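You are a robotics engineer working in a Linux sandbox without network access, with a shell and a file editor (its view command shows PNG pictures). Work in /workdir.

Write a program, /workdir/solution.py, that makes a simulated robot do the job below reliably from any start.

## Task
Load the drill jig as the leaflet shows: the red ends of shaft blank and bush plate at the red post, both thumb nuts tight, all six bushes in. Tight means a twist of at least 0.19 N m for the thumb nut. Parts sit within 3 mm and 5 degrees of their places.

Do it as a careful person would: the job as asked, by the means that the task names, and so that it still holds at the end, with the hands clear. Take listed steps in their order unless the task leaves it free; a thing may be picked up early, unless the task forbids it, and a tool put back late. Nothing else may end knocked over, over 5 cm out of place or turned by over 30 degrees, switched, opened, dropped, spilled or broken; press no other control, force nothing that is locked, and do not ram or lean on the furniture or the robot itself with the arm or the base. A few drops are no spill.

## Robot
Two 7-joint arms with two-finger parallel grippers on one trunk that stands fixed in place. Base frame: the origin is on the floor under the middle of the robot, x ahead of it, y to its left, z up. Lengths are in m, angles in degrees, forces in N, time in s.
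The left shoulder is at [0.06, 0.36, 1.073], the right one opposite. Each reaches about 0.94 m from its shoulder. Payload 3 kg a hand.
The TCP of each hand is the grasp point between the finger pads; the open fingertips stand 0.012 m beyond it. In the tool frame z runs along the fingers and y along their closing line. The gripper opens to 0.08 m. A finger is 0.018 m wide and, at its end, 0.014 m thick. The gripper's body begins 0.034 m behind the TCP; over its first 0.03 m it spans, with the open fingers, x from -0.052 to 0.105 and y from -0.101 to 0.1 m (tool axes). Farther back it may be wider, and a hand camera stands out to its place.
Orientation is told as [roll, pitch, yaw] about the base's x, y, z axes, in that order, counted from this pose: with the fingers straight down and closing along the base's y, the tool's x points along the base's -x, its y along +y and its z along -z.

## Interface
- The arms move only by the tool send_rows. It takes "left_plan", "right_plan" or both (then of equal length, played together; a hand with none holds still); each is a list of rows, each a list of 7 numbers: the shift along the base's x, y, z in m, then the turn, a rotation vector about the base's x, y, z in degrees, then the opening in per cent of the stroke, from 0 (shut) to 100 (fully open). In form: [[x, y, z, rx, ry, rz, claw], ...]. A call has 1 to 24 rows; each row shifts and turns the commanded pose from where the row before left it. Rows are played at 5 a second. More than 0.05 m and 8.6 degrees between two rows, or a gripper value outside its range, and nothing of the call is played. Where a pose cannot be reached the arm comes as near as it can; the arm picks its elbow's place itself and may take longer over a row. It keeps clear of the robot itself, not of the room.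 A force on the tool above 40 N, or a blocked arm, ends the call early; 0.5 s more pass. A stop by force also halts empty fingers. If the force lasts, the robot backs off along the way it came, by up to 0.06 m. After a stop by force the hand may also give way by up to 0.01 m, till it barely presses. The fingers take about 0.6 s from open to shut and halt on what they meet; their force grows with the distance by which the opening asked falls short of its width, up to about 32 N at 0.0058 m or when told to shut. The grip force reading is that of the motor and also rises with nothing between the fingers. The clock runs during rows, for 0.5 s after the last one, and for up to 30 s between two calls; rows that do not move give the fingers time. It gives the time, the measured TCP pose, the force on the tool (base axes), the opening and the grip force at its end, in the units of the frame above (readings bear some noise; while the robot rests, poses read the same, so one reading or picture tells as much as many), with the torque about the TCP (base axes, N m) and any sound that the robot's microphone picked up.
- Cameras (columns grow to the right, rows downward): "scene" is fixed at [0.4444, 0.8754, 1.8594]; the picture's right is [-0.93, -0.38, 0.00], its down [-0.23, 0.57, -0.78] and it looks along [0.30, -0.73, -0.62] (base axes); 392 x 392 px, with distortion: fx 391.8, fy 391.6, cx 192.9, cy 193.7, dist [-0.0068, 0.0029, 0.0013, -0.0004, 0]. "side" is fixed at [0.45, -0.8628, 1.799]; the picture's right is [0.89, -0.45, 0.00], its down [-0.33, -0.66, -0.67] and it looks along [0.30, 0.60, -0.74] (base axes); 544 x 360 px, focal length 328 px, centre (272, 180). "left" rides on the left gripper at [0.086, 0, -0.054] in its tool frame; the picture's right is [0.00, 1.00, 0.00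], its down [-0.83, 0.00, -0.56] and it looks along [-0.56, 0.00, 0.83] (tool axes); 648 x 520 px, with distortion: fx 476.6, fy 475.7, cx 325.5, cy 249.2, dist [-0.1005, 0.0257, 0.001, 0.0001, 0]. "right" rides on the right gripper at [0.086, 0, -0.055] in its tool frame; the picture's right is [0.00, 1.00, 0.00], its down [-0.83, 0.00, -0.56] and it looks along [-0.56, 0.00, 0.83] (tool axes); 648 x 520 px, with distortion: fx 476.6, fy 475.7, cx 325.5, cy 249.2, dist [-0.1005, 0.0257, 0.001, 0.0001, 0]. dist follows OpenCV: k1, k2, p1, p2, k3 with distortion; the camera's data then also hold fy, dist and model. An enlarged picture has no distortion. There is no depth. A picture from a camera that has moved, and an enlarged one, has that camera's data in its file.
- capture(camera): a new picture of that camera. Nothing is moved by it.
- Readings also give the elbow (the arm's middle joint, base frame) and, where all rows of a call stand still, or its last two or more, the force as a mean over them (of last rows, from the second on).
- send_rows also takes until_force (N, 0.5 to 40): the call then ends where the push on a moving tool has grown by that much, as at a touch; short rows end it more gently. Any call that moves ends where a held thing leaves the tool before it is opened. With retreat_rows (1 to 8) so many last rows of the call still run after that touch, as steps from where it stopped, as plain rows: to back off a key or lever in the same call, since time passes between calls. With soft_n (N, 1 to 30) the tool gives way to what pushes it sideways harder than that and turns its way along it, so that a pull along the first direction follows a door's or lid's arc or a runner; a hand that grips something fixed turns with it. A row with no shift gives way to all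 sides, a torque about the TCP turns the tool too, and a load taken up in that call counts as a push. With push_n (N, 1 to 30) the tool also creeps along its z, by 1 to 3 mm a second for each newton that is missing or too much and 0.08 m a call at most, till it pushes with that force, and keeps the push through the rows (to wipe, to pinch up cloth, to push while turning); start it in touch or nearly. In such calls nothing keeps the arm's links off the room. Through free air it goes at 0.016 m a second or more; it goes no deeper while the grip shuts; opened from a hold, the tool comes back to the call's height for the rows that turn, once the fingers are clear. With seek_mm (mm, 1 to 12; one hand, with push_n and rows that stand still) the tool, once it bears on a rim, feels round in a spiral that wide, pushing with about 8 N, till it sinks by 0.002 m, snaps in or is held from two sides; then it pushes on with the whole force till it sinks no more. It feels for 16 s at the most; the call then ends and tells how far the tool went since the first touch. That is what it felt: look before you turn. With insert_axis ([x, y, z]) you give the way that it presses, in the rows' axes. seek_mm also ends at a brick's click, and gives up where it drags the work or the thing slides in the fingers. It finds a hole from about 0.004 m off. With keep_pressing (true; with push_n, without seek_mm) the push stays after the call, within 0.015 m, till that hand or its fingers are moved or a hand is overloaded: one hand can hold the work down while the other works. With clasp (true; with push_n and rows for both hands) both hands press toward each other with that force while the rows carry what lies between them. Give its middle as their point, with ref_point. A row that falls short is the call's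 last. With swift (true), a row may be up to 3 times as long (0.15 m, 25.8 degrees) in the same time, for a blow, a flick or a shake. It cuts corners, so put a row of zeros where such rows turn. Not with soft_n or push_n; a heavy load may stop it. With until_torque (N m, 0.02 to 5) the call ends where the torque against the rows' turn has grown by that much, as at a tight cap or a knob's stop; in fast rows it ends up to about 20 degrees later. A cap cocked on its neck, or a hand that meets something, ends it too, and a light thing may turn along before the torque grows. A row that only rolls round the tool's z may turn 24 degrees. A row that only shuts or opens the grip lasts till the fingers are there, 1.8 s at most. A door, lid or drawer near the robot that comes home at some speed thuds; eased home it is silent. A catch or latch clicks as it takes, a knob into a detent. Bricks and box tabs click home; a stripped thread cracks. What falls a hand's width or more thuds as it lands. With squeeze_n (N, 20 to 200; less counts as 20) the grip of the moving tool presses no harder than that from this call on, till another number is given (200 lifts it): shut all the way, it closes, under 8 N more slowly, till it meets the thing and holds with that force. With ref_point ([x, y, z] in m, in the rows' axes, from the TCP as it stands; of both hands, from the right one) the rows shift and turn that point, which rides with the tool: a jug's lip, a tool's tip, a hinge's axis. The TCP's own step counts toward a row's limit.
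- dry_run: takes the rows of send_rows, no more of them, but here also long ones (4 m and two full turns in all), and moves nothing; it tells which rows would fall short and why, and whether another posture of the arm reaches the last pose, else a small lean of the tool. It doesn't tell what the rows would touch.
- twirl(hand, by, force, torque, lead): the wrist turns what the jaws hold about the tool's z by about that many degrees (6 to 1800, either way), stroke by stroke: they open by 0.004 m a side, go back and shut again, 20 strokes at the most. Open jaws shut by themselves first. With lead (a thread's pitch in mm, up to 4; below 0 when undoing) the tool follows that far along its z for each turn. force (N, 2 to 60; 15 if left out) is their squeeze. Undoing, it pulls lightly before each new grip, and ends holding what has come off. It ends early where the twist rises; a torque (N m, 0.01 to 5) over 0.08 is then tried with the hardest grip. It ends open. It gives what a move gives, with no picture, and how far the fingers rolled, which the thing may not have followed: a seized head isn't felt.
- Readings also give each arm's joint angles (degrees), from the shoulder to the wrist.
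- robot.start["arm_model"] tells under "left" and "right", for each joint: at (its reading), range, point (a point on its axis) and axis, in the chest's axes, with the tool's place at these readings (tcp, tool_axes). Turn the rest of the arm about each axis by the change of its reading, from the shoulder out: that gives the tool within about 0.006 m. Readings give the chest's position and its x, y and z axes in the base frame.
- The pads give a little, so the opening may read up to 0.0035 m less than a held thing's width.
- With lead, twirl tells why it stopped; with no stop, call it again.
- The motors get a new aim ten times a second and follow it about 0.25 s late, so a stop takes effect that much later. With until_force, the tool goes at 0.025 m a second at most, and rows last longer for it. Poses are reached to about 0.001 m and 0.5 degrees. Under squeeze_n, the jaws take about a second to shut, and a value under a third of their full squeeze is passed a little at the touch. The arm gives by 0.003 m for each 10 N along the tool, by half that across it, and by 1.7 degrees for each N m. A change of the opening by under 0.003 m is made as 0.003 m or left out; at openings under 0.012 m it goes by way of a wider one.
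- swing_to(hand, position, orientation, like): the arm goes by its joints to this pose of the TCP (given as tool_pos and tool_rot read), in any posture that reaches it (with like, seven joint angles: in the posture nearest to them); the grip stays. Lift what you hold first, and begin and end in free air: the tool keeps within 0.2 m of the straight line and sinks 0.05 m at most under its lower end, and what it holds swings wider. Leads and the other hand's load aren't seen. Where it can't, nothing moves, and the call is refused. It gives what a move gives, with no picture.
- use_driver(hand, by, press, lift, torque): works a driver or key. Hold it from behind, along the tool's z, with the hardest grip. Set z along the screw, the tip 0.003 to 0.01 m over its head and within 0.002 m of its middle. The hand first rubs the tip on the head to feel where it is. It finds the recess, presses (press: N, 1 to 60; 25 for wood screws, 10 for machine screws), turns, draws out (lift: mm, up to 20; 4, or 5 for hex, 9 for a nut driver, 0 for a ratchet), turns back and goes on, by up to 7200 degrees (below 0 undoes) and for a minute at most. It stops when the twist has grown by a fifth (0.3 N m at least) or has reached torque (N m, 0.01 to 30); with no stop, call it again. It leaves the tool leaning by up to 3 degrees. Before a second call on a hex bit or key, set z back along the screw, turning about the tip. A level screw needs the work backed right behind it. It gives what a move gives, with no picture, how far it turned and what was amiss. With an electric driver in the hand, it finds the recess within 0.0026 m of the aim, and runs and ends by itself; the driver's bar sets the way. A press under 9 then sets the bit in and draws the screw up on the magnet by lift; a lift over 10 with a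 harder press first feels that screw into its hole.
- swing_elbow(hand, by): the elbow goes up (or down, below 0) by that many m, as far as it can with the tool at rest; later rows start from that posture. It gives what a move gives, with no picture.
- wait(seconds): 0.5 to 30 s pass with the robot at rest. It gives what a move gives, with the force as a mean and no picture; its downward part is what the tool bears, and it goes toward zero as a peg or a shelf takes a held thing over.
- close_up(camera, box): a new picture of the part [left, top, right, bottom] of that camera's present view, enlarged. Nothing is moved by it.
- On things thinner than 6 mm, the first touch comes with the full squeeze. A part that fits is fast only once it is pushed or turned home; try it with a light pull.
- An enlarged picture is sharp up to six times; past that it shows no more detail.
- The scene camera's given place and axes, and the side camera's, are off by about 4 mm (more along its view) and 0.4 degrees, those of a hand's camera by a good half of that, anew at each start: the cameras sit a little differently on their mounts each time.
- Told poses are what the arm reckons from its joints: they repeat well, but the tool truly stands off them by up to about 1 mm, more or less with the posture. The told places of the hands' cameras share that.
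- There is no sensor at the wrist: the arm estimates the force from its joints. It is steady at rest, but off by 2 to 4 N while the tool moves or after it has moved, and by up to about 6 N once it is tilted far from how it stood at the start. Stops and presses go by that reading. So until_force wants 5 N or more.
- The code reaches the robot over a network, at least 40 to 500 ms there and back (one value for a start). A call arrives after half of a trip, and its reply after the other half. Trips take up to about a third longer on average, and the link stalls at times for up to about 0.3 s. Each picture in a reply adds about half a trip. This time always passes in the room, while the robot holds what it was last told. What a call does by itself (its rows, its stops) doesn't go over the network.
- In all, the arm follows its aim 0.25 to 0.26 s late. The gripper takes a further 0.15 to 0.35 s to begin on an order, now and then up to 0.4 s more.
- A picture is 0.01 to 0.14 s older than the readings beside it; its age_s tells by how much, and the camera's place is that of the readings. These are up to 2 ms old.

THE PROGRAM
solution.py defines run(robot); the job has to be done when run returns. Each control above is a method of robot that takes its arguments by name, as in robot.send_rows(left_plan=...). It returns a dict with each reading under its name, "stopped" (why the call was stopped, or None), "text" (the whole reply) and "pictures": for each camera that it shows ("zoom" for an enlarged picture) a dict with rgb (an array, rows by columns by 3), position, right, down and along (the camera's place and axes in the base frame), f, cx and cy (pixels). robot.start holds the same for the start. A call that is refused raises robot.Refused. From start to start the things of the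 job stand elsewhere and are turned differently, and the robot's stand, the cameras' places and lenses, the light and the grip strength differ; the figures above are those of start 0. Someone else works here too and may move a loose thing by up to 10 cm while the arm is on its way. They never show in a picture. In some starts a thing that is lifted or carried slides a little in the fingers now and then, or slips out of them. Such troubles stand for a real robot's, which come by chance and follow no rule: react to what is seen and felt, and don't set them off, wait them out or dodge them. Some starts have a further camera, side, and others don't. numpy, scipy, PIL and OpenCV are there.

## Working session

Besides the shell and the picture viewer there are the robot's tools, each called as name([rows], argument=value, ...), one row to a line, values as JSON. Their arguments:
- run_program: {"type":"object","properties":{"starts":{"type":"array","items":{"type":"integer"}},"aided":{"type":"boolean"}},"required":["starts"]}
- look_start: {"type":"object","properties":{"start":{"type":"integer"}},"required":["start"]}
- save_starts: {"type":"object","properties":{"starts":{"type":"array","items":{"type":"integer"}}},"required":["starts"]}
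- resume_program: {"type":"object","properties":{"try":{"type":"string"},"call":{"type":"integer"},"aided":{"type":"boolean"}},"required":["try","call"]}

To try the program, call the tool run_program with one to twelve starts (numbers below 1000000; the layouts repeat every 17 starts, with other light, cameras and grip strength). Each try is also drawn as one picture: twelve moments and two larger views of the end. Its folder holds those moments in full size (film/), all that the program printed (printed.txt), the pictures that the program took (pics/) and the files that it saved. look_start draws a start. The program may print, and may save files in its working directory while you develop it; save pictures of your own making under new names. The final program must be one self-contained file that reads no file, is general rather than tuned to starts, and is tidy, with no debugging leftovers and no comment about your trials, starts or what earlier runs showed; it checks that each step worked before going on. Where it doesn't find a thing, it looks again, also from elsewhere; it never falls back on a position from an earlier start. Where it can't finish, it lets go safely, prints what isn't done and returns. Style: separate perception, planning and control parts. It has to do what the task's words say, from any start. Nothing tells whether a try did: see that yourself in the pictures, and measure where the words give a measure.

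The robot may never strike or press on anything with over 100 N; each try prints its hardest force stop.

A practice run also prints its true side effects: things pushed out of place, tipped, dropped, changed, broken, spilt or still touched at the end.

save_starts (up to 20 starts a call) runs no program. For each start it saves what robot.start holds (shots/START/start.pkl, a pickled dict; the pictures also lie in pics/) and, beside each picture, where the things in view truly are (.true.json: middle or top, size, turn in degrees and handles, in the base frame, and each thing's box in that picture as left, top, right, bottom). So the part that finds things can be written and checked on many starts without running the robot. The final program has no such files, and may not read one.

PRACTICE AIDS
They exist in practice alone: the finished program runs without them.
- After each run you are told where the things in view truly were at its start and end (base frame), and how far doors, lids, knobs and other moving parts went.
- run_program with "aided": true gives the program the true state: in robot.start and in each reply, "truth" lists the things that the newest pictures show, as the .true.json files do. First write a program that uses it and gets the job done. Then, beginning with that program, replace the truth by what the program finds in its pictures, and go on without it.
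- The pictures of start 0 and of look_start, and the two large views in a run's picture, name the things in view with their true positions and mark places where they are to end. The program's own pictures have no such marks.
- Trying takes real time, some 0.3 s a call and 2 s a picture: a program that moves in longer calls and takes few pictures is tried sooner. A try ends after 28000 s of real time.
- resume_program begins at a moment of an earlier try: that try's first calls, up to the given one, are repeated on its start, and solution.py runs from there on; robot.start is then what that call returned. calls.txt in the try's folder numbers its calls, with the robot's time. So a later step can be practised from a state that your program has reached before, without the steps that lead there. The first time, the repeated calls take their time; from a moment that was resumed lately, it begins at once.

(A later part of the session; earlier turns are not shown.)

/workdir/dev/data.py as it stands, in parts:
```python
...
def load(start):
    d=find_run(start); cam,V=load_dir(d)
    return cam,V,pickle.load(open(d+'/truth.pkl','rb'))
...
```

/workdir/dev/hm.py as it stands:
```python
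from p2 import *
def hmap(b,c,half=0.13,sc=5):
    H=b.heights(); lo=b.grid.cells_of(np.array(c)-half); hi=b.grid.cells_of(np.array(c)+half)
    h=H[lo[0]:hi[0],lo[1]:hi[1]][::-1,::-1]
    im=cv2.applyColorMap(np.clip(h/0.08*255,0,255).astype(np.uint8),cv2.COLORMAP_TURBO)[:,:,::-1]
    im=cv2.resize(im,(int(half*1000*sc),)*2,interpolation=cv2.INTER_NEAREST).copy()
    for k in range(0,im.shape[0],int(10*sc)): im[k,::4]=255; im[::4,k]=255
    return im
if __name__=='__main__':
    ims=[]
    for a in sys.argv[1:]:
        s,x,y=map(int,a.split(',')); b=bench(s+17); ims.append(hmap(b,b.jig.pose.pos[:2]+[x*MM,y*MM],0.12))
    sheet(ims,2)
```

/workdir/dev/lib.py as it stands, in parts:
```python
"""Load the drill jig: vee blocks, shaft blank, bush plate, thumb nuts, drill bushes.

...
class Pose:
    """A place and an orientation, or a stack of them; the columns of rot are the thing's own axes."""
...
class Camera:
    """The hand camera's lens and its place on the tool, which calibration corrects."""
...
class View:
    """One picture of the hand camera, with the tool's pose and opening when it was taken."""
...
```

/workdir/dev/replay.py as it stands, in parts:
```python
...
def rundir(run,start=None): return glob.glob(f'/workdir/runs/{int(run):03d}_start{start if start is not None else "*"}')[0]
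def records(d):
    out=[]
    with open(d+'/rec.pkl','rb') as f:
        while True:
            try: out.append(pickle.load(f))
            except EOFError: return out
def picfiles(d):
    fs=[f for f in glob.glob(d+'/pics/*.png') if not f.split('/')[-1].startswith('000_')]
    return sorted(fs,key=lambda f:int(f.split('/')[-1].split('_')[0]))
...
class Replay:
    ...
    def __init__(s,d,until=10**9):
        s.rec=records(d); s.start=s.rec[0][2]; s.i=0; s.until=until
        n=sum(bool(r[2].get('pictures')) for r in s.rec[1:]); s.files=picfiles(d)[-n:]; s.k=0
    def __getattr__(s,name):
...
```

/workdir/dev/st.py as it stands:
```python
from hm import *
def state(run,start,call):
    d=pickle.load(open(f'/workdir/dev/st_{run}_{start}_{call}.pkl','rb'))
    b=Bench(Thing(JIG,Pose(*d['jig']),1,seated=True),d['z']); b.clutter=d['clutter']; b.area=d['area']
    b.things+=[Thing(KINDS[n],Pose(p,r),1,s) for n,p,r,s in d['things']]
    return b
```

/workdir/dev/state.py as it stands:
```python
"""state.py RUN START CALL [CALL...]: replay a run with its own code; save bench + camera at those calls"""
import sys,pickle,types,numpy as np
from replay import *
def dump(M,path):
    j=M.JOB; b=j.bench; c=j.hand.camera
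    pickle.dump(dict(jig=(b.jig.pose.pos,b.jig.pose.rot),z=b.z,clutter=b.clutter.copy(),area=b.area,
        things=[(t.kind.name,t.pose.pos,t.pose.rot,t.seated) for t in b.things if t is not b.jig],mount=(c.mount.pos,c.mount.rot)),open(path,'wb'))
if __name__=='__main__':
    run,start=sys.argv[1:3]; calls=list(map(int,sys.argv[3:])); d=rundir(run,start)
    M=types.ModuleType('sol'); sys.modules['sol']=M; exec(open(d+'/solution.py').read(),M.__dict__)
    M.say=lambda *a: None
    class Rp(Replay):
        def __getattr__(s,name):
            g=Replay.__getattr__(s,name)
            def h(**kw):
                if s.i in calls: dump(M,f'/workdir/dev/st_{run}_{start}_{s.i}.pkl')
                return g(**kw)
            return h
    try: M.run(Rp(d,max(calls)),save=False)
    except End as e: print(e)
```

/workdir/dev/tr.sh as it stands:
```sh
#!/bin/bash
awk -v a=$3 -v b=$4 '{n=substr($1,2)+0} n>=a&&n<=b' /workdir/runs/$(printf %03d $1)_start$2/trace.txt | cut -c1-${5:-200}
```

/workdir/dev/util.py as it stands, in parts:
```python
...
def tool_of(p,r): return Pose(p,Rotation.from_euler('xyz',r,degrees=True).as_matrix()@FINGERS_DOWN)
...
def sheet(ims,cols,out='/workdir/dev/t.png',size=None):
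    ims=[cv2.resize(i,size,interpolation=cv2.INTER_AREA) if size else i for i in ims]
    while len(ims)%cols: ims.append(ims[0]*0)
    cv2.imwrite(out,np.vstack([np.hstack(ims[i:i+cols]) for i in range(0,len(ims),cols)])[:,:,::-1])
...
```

```bash
cd /workdir/dev; ./tr.sh 20 3 315 1100 250 | grep -E "##|PLAN|recognise|again|take|set_down" | sed -E 's/drill bush //g; s/joints.*//' | cut -c1-230 | head -70
```

```text
[315 p73 925s] send_rows {'push_n': 10, 'seek_mm': 4, 'insert_axis': [0, 0, -1]} the right tool went since the first touch: [0.0021, 0.0019, -0.0086] | stopped in row 3 : it sank and bears again, or is held from two sides;  z 870.
[319 p74 930s] PLAN [ 701.7 -105.2  805.5] up 0.00 s0.71 err [-0.3  0.8 -2.5] tilt 90 yaw -8.0 :: c27.7 g6.0 sw0 firm 0 seat None room4 sh0 pick [25. -6.  0.] place [-56. -23. -11.] tool [-11.6   7. ]
[321 p75 961s] again 1 [ 702.1 -104.   805.5] up 0.00 s0.64 err [ 0.1  2.  -2.5] tilt 90 yaw -8.0
[330 p76 973s] ## Setback: the fingers didn't close on the drill bush.
[335 p78 982s] recognise guess [ 702.1 -104.   805.5] -> None 
[370 p93 1058s] recognise guess [571.5  60.  808. ] -> [571.7  67.9 805.7] up 0.00 s0.56 err [-62.3  37.9  -4.3] tilt 0 yaw 32.0 
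[370 p93 1058s] PLAN [571.7  67.9 805.7] up 0.00 s0.56 err [-62.3  37.9  -4.3] tilt 0 yaw 32.0 :: c39.7 g6.4 sw1 firm 0 seat None room4 sh0 pick [-25.   2.  10.] place [34. 21.  1.] tool [-11.1   7.8]
[372 p94 1090s] again 1 [571.6  67.3 805.6] up 0.00 s0.36 err [-62.4  37.3  -4.4] tilt 0 yaw 32.0
[376 p96 1095s] again 2 [571.8  67.6 805.8] up 0.00 s0.47 err [-62.2  37.6  -4.2] tilt 0 yaw 32.0
[376 p96 1095s] ## Setback: the is no longer there.
[381 p98 1102s] recognise guess [571.7  67.9 805.7] -> [571.5  67.9 806.7] up 0.00 s0.55 err [-62.5  37.9  -3.3] tilt 0 yaw 32.0 
[381 p98 1102s] PLAN [583.5 -76.1 814.5] up 1.00 s0.83 err [-0.5 -0.1 -0.5] tilt 0 yaw -90.0 :: c0.5 g0.2 sw0 firm 1 seat -21 room4 sh0 pick [-60.   0.   0.] place [-60.   0.   0.] tool [ 0. 23.]
[383 p99 1106s] again 1 [583.5 -75.6 814.5] up 1.00 s0.98 err [-0.5  0.4 -0.5] tilt 0 yaw -90.0
[392 p100 1118s] take gap 14.7 hold [-0.5  0.  24.5] [-180.    -0.4 -180. ] 
[404 p102 1135s] PLAN [583.3 -40.1 814.3] up 1.00 s0.83 err [-0.7 -0.1 -0.7] tilt 0 yaw -90.0 :: c0.7 g0.2 sw0 firm 1 seat -48 room4 sh0 pick [70.  0.  0.] place [90.  0.  0.] tool [ 0. 23.]
[406 p103 1140s] again 1 [583.6 -41.1 814.4] up 1.00 s0.88 err [-0.4 -1.1 -0.6] tilt 0 yaw -90.0
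[415 p104 1153s] take gap 14.5 hold [-0.9 -0.  23.6] [180.   -0.2 180. ] 
[423 p106 1166s] PLAN [633.1  30.5 809.2] up 1.00 s0.84 err [-0.9  0.5 -0.8] tilt 0 yaw 32.0 :: c0.6 g0.2 sw0 firm 1 seat 33 room4 sh0 pick [30.  0.  0.] place [-10.   0.   0.] tool [ 0. 23.]
[425 p107 1169s] again 1 [633.3  29.9 809.3] up 1.00 s0.89 err [-0.7 -0.1 -0.7] tilt 0 yaw 32.0
[434 p108 1181s] take gap 14.5 hold [ 0.8 -0.  23.2] [180.   0. 180.] 
[443 p109 1198s] send_rows {'push_n': 10, 'seek_mm': 4, 'insert_axis': [0, 0, -1]} the right tool went since the first touch: [-0.0009, 0.0003, -0.0091] | stopped in row 3 : it sank and bears again, or is held from two sides;  z 8
[446 p110 1201s] PLAN [744.    5.9 808.4] up 1.00 s0.88 err [-0.  -1.1 -1.6] tilt 0 yaw -125.0 :: c5.9 g2.1 sw0 firm 1 seat 72 room4 sh0 pick [-180.    6.    0.] place [-80.   6.   0.] tool [-2.  24.8]
[449 p111 1209s] again 1 [744.2   6.2 808.5] up 1.00 s0.45 err [ 0.2 -0.8 -1.5] tilt 0 yaw -125.0
[454 p113 1218s] again 2 [744.1   6.  808.4] up 1.00 s0.86 err [ 0.1 -1.  -1.6] tilt 0 yaw -125.0
[465 p114 1237s] take gap 14.5 hold [-4.9  0.  24.6] [-180.     6.3 -180. ] 
[478 p116 1260s] PLAN [571.5  67.9 806.7] up 0.00 s0.55 err [-129.5  178.9   -1.3] tilt 90 yaw 24.0 :: c51.0 g8.7 sw1 firm 0 seat None room4 sh0 pick [162. -19. -10.] place [103. -19. -10.] tool [-12.5   8.2]
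[481 p117 1298s] again 1 [569.9  70.2 806.9] up 0.00 s0.50 err [-131.1  181.2   -1.1] tilt 90 yaw 24.0
[487 p119 1309s] again 2 [571.7  67.8 806.4] up 0.00 s0.49 err [-129.3  178.8   -1.6] tilt 90 yaw 24.0
[487 p119 1309s] ## Setback: the is no longer there.
[492 p121 1315s] recognise guess [571.5  67.9 806.7] -> [567.4  59.5 806.6] up 0.00 s0.53 err [-133.6  170.5   -1.4] tilt 90 yaw 24.0 
[492 p121 1315s] PLAN [567.4  59.5 806.6] up 0.00 s0.53 err [-133.6  170.5   -1.4] tilt 90 yaw 24.0 :: c40.5 g4.3 sw0 firm 0 seat None room4 sh0 pick [-2. -4.  0.] place [ 60. -14.   0.] tool [-6.9 10. ]
[494 p122 1347s] again 1 [567.2  58.1 806.6] up 0.00 s0.53 err [-133.8  169.1   -1.4] tilt 90 yaw 24.0
[501 p122 1356s] ## Setback: the hand met something over the drill bush.
[506 p124 1363s] recognise guess [567.2  58.1 806.6] -> [567.9  58.4 805.5] up 0.00 s0.52 err [-133.1  169.4   -2.5] tilt 90 yaw 24.0 
[506 p124 1363s] PLAN [567.9  58.4 805.5] up 0.00 s0.52 err [-133.1  169.4   -2.5] tilt 90 yaw 24.0 :: c40.4 g4.1 sw0 firm 0 seat None room4 sh0 pick [-179.    2.    0.] place [60. -8. -0.] tool [-7.3 10. ]
[509 p125 1400s] again 1 [566.6  58.  805.5] up 0.00 s0.47 err [-134.4  169.    -2.5] tilt 90 yaw 24.0
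[515 p127 1411s] again 2 [568.   58.1 805.5] up 0.00 s0.48 err [-133.   169.1   -2.5] tilt 90 yaw 24.0
[515 p127 1411s] ## Setback: the is no longer there.
[520 p129 1418s] recognise guess [567.9  58.4 805.5] -> [568.2  58.  805.1] up 0.00 s0.53 err [-132.8  169.    -2.9] tilt 90 yaw 24.0 
[520 p129 1418s] PLAN [568.2  58.  805.1] up 0.00 s0.53 err [-132.8  169.    -2.9] tilt 90 yaw 24.0 :: c42.0 g5.8 sw0 firm 0 seat None room4 sh0 pick [ 0. 21. -0.] place [59. -9.  0.] tool [-8.5 10. ]
[522 p130 1450s] again 1 [568.5  57.6 805.1] up 0.00 s0.53 err [-132.5  168.6   -2.9] tilt 90 yaw 24.0
[528 p130 1458s] ## Setback: the hand met something over the drill bush.
[533 p132 1465s] recognise guess [568.5  57.6 805.1] -> None 
[565 p146 1531s] recognise guess [777.5 212.  808. ] -> None 
[567 p147 1534s] recognise guess [761.5 200.  808. ] -> None 
[572 p149 1545s] recognise guess [569.5  60.  808. ] -> None 
[576 p151 1554s] recognise guess [ 807.5 -346.   808. ] -> None 
[583 p153 1572s] recognise guess [633.5 214.  808. ] -> None 
[587 p155 1578s] recognise guess [543.5  66.  808. ] -> None 
[591 p157 1584s] recognise guess [487.5 140.  808. ] -> None 
[597 p159 1594s] recognise guess [759.5 186.  808. ] -> None 
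[599 p160 1597s] recognise guess [777.5 184.  808. ] -> None 
[601 p161 1599s] recognise guess [789.5 200.  808. ] -> None 
[606 p163 1610s] recognise guess [645.5 194.  808. ] -> None 
[638 p178 1682s] recognise guess [605.5 194.  808. ] -> None 
[643 p180 1691s] recognise guess [ 483.5 -538.   808. ] -> None 
[647 p182 1699s] recognise guess [543.5  66.  808. ] -> None 
[651 p184 1705s] recognise guess [569.5  60.  808. ] -> [568.3  58.3 805.4] up 0.00 s0.52 err [-132.7  169.3   -2.6] tilt 90 yaw 24.0 
[651 p184 1705s] PLAN [568.3  58.3 805.4] up 0.00 s0.52 err [-132.7  169.3   -2.6] tilt 90 yaw 24.0 :: c41.7 g5.4 sw0 firm 0 seat None room4 sh0 pick [177.  -4.   1.] place [-150.   36.    1.] tool [-6.9 10.1]
[654 p185 1742s] again 1 [568.9  58.4 805.4] up 0.00 s0.57 err [-132.1  169.4   -2.6] tilt 90 yaw 24.0
[660 p185 1750s] ## Setback: the hand met something over the drill bush.
[666 p187 1762s] recognise guess [568.9  58.4 805.4] -> None 
[700 p202 1831s] recognise guess [757.5 182.  808. ] -> None 
[702 p203 1834s] recognise guess [775.5 194.  808. ] -> None 
[707 p205 1845s] recognise guess [569.5  62.  808. ] -> [568.4  58.9 805.6] up 0.00 s0.51 err [-132.6  169.9   -2.4] tilt 90 yaw 24.0 
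[707 p205 1845s] PLAN [568.4  58.9 805.6] up 0.00 s0.51 err [-132.6  169.9   -2.4] tilt 90 yaw 24.0 :: c50.9 g4.5 sw0 firm 0 seat None room4 sh0 pick [177.   0.   1.] place [ 60. -10.   1.] tool [-6.7 10.1]
[711 p206 1883s] again 1 [569.2  58.2 805.6] up 0.00 s0.54 err [-131.8  169.2   -2.4] tilt 90 yaw 24.0
[717 p206 1891s] ## Setback: the hand met something over the drill bush.
[724 p208 1904s] recognise guess [569.2  58.2 805.6] -> None 
[754 p222 1967s] recognise guess [775.5 184.  808. ] -> None 
```

```bash
cd /workdir/dev; python3 - <<'EOF'
from replay import *
from util import sheet
ims=[]
for s,ks in ((4,(46,61,62)),(11,(42,43,47)),(13,(72,75,84))):
    d=rundir(20,s); fs=picfiles(d); n=sum(bool(r[2].get('pictures')) for r in records(d)[1:]); fs=fs[-n:]
    for k in ks:
        im=cv2.resize(cv2.imread(fs[k-1])[:,:,::-1].copy(),(648,520)); cv2.putText(im,f'{s}:{k}',(5,25),0,0.8,(255,255,0),2); ims.append(im)
sheet(ims,3,size=(520,417))
EOF
```

```text
(no output)
```

View /workdir/dev/t.png

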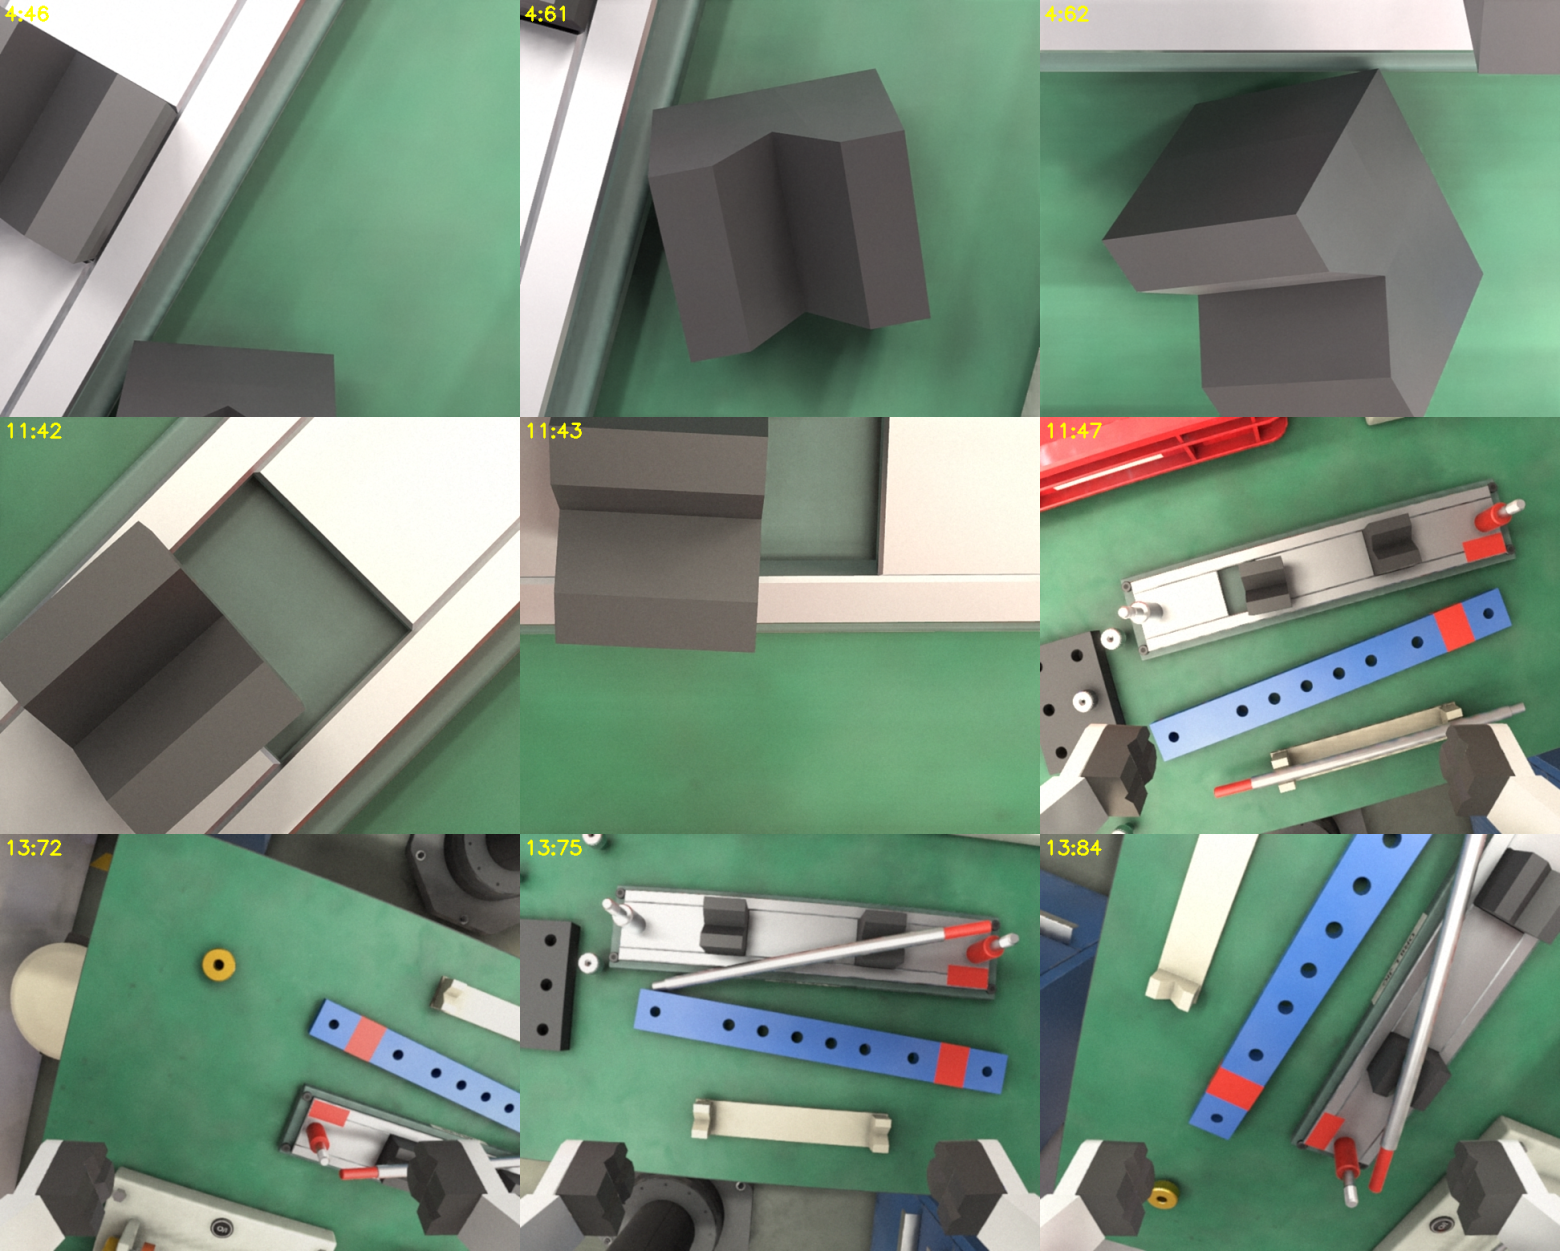

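```bash
cd /workdir/dev; (python3 state.py 20 4 140 >/dev/null 2>&1; python3 state.py 20 11 122 >/dev/null 2>&1; python3 state.py 20 13 128 213 > /dev/null 2>&1) & python3 state.py 20 3 319 336 >/dev/null 2>&1; wait; ls st_20*
cat >> st.py <<'EOF'
from replay import *
def pictures(run,start):
    d=rundir(run,start); rec=records(d); n=sum(bool(r[2].get('pictures')) for r in rec[1:]); fs=picfiles(d)[-n:]
    out=[]; last=rec[0][2]
    for i,(name,kw,r) in enumerate(rec):
        if 'right_tool_pos' in r: last=r
        if i and r.get('pictures'): out.append((i,fs[len(out)],list(r['pictures'].values())[0],last,r.get('truth')))
    return out
class Case:
    def __init__(s,run,start,call):
        s.b=state(run,start,call); s.b.surveys=1; s.pics=pictures(run,start)
        d=pickle.load(open(f'/workdir/dev/st_{run}_{start}_{call}.pkl','rb'))
        _,f,p,last,_=s.pics[0]
        s.cam=Camera(dict(p,rgb=cv2.imread(f)),tool_of(last['right_tool_pos'],last['right_tool_rot'])); s.cam.mount=Pose(*d['mount'])
    def view(s,k):
        _,f,p,last,tr=s.pics[k-1]
        v=View(dict(p,rgb=cv2.imread(f)[:,:,::-1].copy()),s.cam,np.array(last['right_tool_pos']),last['right_finger_gap']); v.truth=tr
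        return v
    def views(s,a,b): return [s.view(k) for k in range(a,b+1)]
EOF
```

```text
st_20_11_122.pkl
st_20_13_128.pkl
st_20_13_213.pkl
st_20_3_319.pkl
st_20_3_336.pkl
st_20_4_140.pkl
```

```bash
cd /workdir && wc -l src/*.py && cat src/00_head.py src/10_shapes.py
```

```text
  106 src/00_head.py
  221 src/10_shapes.py
  221 src/20_view.py
  177 src/30_survey.py
  145 src/40_bench.py
  401 src/50_plan.py
  110 src/60_arm.py
  222 src/70_hand.py
  198 src/80_job.py
 1801 total
"""Load the drill jig: vee blocks, shaft blank, bush plate, thumb nuts, drill bushes.

The right arm does the work and sees with its hand camera; the left arm stands aside.
The file has four parts: the shapes of the things, perception, planning and control,
followed by the job itself. Lengths are in metres and angles in degrees.
"""

import copy
import math
from dataclasses import dataclass
from functools import cached_property
from itertools import product

import cv2
import numpy as np
from scipy import ndimage
from scipy.spatial.transform import Rotation

MM = 0.001
X, Y, Z = np.eye(3)


# ======================================================================================
# Geometry
# ======================================================================================

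def unit(v):
    v = np.asarray(v, float)
    return v / np.maximum(np.linalg.norm(v, axis=-1, keepdims=True), 1e-12)


def norm(v):
    return float(np.linalg.norm(v))


def turn(axis, degrees):
    return cv2.Rodrigues(np.asarray(axis, float) * math.radians(degrees))[0]


def turn_vector(rot):
    return Rotation.from_matrix(rot).as_rotvec(degrees=True)


def heading(v):
    return np.degrees(np.arctan2(v[..., 1], v[..., 0]))


def angle_between(a, b):
    return math.degrees(math.acos(np.clip(unit(a) @ unit(b), -1, 1)))


def wrap(degrees, period=360.0):
    return (degrees + period / 2) % period - period / 2


def shortest_turn(a, b):
    """The smallest rotation that takes direction a to direction b."""
    axis = np.cross(a, b)
    return turn(unit(axis) if norm(axis) > 1e-9 else X, angle_between(a, b))


class Pose:
    """A place and an orientation, or a stack of them; the columns of rot are the thing's own axes."""

    def __init__(self, pos, rot=None):
        self.pos = np.array(pos, float)
        self.rot = np.eye(3) if rot is None else np.array(rot, float)

    def __call__(self, points):
        return np.asarray(points, float) @ self.rot.T + self.pos

    def __getitem__(self, index):
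        return Pose(self.pos[index], self.rot[index])

    def __matmul__(self, other):
        return Pose(self(other.pos), self.rot @ other.rot)

    def inverse(self):
        return Pose(-self.rot.T @ self.pos, self.rot.T)

    def local(self, points):
        return (np.asarray(points, float) - self.pos) @ self.rot

    def shifted(self, shift):
        return Pose(self.pos + shift, self.rot)

    def axis(self, index):
        return self.rot[..., index]


def angle_apart(a, b):
    return norm(turn_vector(a.rot @ b.rot.T))


FINGERS_DOWN = np.diag([-1.0, 1.0, -1.0])


def hand_rot(yaw, tilt=0.0, roll=0.0):
    """The tool's axes. Tilt turns about the closing line and, above zero, raises the camera."""
    return turn(Z, yaw) @ turn(Y, tilt) @ turn(X, roll) @ FINGERS_DOWN


def hand_angles(rot):
    return Rotation.from_matrix(rot @ FINGERS_DOWN).as_euler("ZYX", degrees=True)


# ======================================================================================
# Shapes of the things
#
# Each thing has its origin in the middle of its underside (the shaft: on its axis), z up,
# and, if it has a red end, x toward that end.
# ======================================================================================

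POST_X = 134 * MM
POCKET_X = (53.7 * MM, -61.7 * MM)
POCKET_FLOOR, DECK_TOP, SHOULDER_TOP, STUD_TOP = 10 * MM, 16 * MM, 43 * MM, 68 * MM
SHAFT_LEVEL, PLATE_TOP = 38.1 * MM, 55 * MM
THREAD_LENGTH, THREAD_PITCH = 8 * MM, 1.25 * MM
PLATE_HALF, PLATE_HEIGHT = (149 * MM, 16 * MM), 12 * MM
BUSH_HOLE_X = tuple(x * MM for x in (-75, -48, -21, 6, 33, 72))
VEE_HALF, VEE_HEIGHT, GROOVE = (15 * MM, 18 * MM), 30 * MM, 9 * MM
SHAFT_HALF, SHAFT_RADIUS = 125 * MM, 5 * MM
NUT_RADIUS, NUT_HEIGHT = 13 * MM, 14 * MM
HEAD_RADIUS, SHANK_RADIUS, SHANK_LENGTH, BUSH_HEIGHT = 8 * MM, 4.4 * MM, 10 * MM, 20 * MM
RACK_HALF, RACK_HEIGHT = (52 * MM, 34 * MM), 15 * MM
RACK_HOLES = [(x * MM, y * MM) for x in (-36, 0, 36) for y in (-18, 18)]


def line(a, b, step=2.5 * MM):
    """Points along a straight edge, clear of its corners, with their directions."""
    a, b = np.asarray(a, float), np.asarray(b, float)
    count = max(2, int(norm(b - a) / step))
    share = 0.06 + 0.88 * (np.arange(count) + 0.5) / count
    return a + share[:, None] * (b - a), np.tile(unit(b - a), (count, 1))


def frame(x0, x1, y0, y1, z, step=2.5 * MM):
    corners = [(x0, y0, z), (x1, y0, z), (x1, y1, z), (x0, y1, z)]
    return [line(corners[i - 1], corners[i], step) for i in range(4)]


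def circle(centre, radius, count=16, toward=None):
    """Points round a circle about z; with toward, only the part that faces that place."""
    angle = np.arange(count) * 2 * np.pi / count
    out = np.stack([np.cos(angle), np.sin(angle), 0 * angle], axis=1)
    if toward is not None:
        out = out[out @ (toward - centre) > radius]
    return np.asarray(centre) + radius * out, np.cross(Z, out)


def flanks(x, radius, z0, z1, eye, step=2 * MM):
    """The two outline edges of an upright cylinder at (x, 0), as seen from eye."""
    to_eye = (eye - x * X) * [1, 1, 0]
    near = radius / max(norm(to_eye), 1e-9)
    if near > 0.7:
        return []
    ahead, aside = unit(to_eye), np.cross(Z, unit(to_eye)) * math.sqrt(1 - near ** 2)
    feet = [x * X + radius * (near * ahead + side * aside) for side in (1, -1)]
    return [line(foot + z0 * Z, foot + z1 * Z, step) for foot in feet]


def prism(profile, half_length, eye, step=2 * MM):
    """The edges that eye sees of a body drawn out along x from an anticlockwise (y, z) profile."""
    corners = np.array([(0, y, z) for y, z in profile])
    sides = np.roll(corners, -1, axis=0) - corners
    facing = np.einsum("ij,ij->i", np.cross(sides, X), eye - corners) > 0
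    edges = []
    for i, corner in enumerate(corners):
        outer = np.cross(sides[i - 1], sides[i])[0] > 0
        if (facing[i - 1] or facing[i]) if outer else (facing[i - 1] and facing[i]):
            edges.append(line(corner - half_length * X, corner + half_length * X, step))
        for end in (1, -1):
            if facing[i] or end * eye[0] > half_length:
                start = corner + end * half_length * X
                edges.append(line(start, start + sides[i], step))
    return edges


def post_edges(eye):
    edges = []
    for x in (POST_X, -POST_X):
        edges += flanks(x, 8 * MM, DECK_TOP + 2 * MM, SHOULDER_TOP - 2 * MM, eye)
        edges += flanks(x, 4 * MM, SHOULDER_TOP + 2 * MM, STUD_TOP - 2 * MM, eye)
        edges.append(circle((x, 0, STUD_TOP), 3 * MM, 12))
    return edges


def jig_edges(eye):
    edges = post_edges(eye) + frame(112 * MM, 145 * MM, -27 * MM, -11 * MM, DECK_TOP, 4 * MM)
    for x in POCKET_X:
        edges += frame(x - 15.5 * MM, x + 15.5 * MM, -18.5 * MM, 18.5 * MM, DECK_TOP, 4 * MM)
    for x in (151 * MM, -151 * MM):
        edges += [circle((x, y, 12.5 * MM), 4.2 * MM, 8) for y in (26 * MM, -26 * MM)]
    return edges


def plate_edges(eye):
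    (x, y), z = PLATE_HALF, PLATE_HEIGHT
    edges = frame(-x, x, -y, y, z, 8 * MM)
    edges += [line((band, -y, z), (band, y, z), 4 * MM) for band in (92 * MM, 116 * MM)]
    edges += [circle((hole, 0, z), 4.55 * MM, 14) for hole in BUSH_HOLE_X]
    return edges + [circle((hole, 0, z), 4.15 * MM, 14) for hole in (POST_X, -POST_X)]


def vee_edges(eye):
    (x, y), z = VEE_HALF, VEE_HEIGHT
    profile = [(-y, 0), (y, 0), (y, z), (GROOVE, z), (0, z - GROOVE), (-GROOVE, z), (-y, z)]
    return prism(profile, x, eye)


def shaft_edges(eye):
    along_x = turn(Y, 90)
    eye = along_x.T @ eye
    edges = flanks(0, SHAFT_RADIUS, -112 * MM, 94 * MM, eye, 4 * MM)
    edges += flanks(0, 4 * MM, 96 * MM, SHAFT_HALF, eye)
    edges += [circle(95 * MM * Z, 4.5 * MM, 24, eye)]
    edges += [circle(end * SHAFT_HALF * Z, 3.6 * MM, 24, eye) for end in (1, -1)]
    return [(points @ along_x.T, ways @ along_x.T) for points, ways in edges]


def rack_edges(eye):
    (x, y), z = RACK_HALF, RACK_HEIGHT
    return frame(-x, x, -y, y, z, 5 * MM) + [circle((*hole, z), 5.1 * MM, 10) for hole in RACK_HOLES]


def face_edges(z, radii, side, eye):
    """Circles on a round thing's end face, which looks up (side 1) or down (side -1)."""
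    if side * (eye[2] - z) < 0.1 * norm(eye):
        return [circle(z * Z, radii[0], 32, eye)]
    return [circle(z * Z, radius, max(12, round(4 * radius / MM))) for radius in radii]


def nut_edges(eye):
    edges = flanks(0, NUT_RADIUS, 1 * MM, NUT_HEIGHT - 1 * MM, eye)
    side = 1 if eye[2] > NUT_HEIGHT / 2 else -1
    return edges + face_edges(NUT_HEIGHT * (1 + side) / 2, (12 * MM, 4.7 * MM), side, eye)


def bush_edges(eye):
    edges = flanks(0, HEAD_RADIUS, SHANK_LENGTH + 1 * MM, BUSH_HEIGHT - 1 * MM, eye, 1 * MM)
    rise = (eye[2] - SHANK_LENGTH) / max(norm(eye[:2]), 1e-6)
    if rise > 1.2:
        edges += [circle(BUSH_HEIGHT * Z, 7.35 * MM, 28), circle(18.4 * MM * Z, 1.45 * MM, 20)]
    else:
        edges += face_edges(BUSH_HEIGHT, (7.3 * MM, 3 * MM), 1, eye)
    bare = SHANK_LENGTH - 1 * MM - max(rise, 0) * 6.7 * MM
    if bare > 3 * MM:
        edges += flanks(0, SHANK_RADIUS, 1 * MM, bare, eye, 1 * MM)
    if rise < 1.2:
        edges += face_edges(0, (3.7 * MM,), -1, eye) + face_edges(SHANK_LENGTH, (7.4 * MM,), -1, eye)
    return edges


def spread(low, high, step):
    return np.linspace(low, high, math.ceil((high - low) / step) + 1)


def block(low, high, step=1.4 * MM):
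    """Points on the faces of a box."""
    points = np.stack(np.meshgrid(*map(spread, low, high, [step] * 3)), axis=-1).reshape(-1, 3)
    return points[np.any((points == low) | (points == high), axis=1)]


def disc(radius, inner=0.0, step=1.4 * MM):
    rings = [circle(0 * Z, r, max(1, math.ceil(2 * np.pi * r / step)))[0] for r in spread(inner, radius, step)]
    return np.vstack(rings)


def drum(radius, z0, z1, step=1.4 * MM):
    """Points on the faces of an upright cylinder."""
    face, rim = disc(radius, 0, step), disc(radius, radius, step)
    return np.vstack([face + z0 * Z, face + z1 * Z] + [rim + z * Z for z in spread(z0, z1, step)])


def slab(half, height):
    return block((-half[0], -half[1], 0), (*half, height))


def jig_skin():
    post = np.vstack([drum(8 * MM, DECK_TOP, SHOULDER_TOP), drum(4 * MM, SHOULDER_TOP, STUD_TOP)])
    base, deck = slab((155 * MM, 33 * MM), 12.5 * MM), slab((147 * MM, 30 * MM), DECK_TOP)
    return np.vstack([base, deck, post + POST_X * X, post - POST_X * X])


def blocks(*boxes_mm, step=1.4 * MM):
    return np.vstack([block(*np.array(box) * MM, step) for box in boxes_mm])


@dataclass(eq=False)
class Kind:
    """What is known of a kind of thing.

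    rests lists the ways it can lie on the bench, the usual one first: each as its axes and the
    height of its middle. spins are the turns about its own z that leave it as it was.
    """
    name: str
    edges: object
    skin: np.ndarray
    middle: np.ndarray
    rests: list
    spins: tuple = (0,)


UPRIGHT, HEAD_DOWN, ANY_SPIN = np.eye(3), turn(Y, 180), tuple(range(0, 360, 10))
JIG = Kind("jig", jig_edges, jig_skin(), DECK_TOP / 2 * Z, [(UPRIGHT, DECK_TOP / 2)])
RACK = Kind("rack", rack_edges, slab(RACK_HALF, RACK_HEIGHT), RACK_HEIGHT / 2 * Z,
            [(UPRIGHT, RACK_HEIGHT / 2)], (0, 180))
PLATE = Kind("bush plate", plate_edges, slab(PLATE_HALF, PLATE_HEIGHT), PLATE_HEIGHT / 2 * Z,
             [(UPRIGHT, PLATE_HEIGHT / 2)])
SHAFT = Kind("shaft blank", shaft_edges, drum(SHAFT_RADIUS, -SHAFT_HALF, SHAFT_HALF) @ turn(Y, 90).T, 0 * Z,
             [(UPRIGHT, 19 * MM), (UPRIGHT, SHAFT_RADIUS)])
VEE = Kind("vee block", vee_edges, slab(VEE_HALF, VEE_HEIGHT), VEE_HEIGHT / 2 * Z,
           [(UPRIGHT, VEE_HEIGHT / 2), (turn(X, 90), VEE_HALF[1]), (turn(Y, 90), VEE_HALF[0]),
            (HEAD_DOWN, VEE_HEIGHT / 2)], (0, 180))
NUT = Kind("thumb nut", nut_edges, drum(NUT_RADIUS, 0, NUT_HEIGHT), NUT_HEIGHT / 2 * Z,
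           [(UPRIGHT, NUT_HEIGHT / 2), (turn(Y, 90), NUT_RADIUS)], ANY_SPIN)
BUSH = Kind("drill bush", bush_edges,
            np.vstack([drum(SHANK_RADIUS, 0, SHANK_LENGTH), drum(HEAD_RADIUS, SHANK_LENGTH, BUSH_HEIGHT)]),
            BUSH_HEIGHT / 2 * Z,
            [(UPRIGHT, BUSH_HEIGHT / 2), (turn(Y, 90), HEAD_RADIUS), (turn(Y, 69), 7.4 * MM),
             (HEAD_DOWN, BUSH_HEIGHT / 2)], ANY_SPIN)
CRADLE = Kind("cradle", None, blocks(((-76, -14, 0), (76, 14, 7)), ((63, -14, 7), (76, 14, 22)),
                                     ((-76, -14, 7), (-63, 14, 22))), 0 * Z, [])
STAND = Kind("roller stand", None, blocks(((-19, -111, 23), (170, 111, 23)), ((17, -90, 64), (75, 90, 64)),
                                          ((45, -115, 100), (170, -85, 100)), ((88, -115, 100), (170, 70, 100))),
             0 * Z, [])
SMALL_KINDS = (VEE, NUT, BUSH)
```

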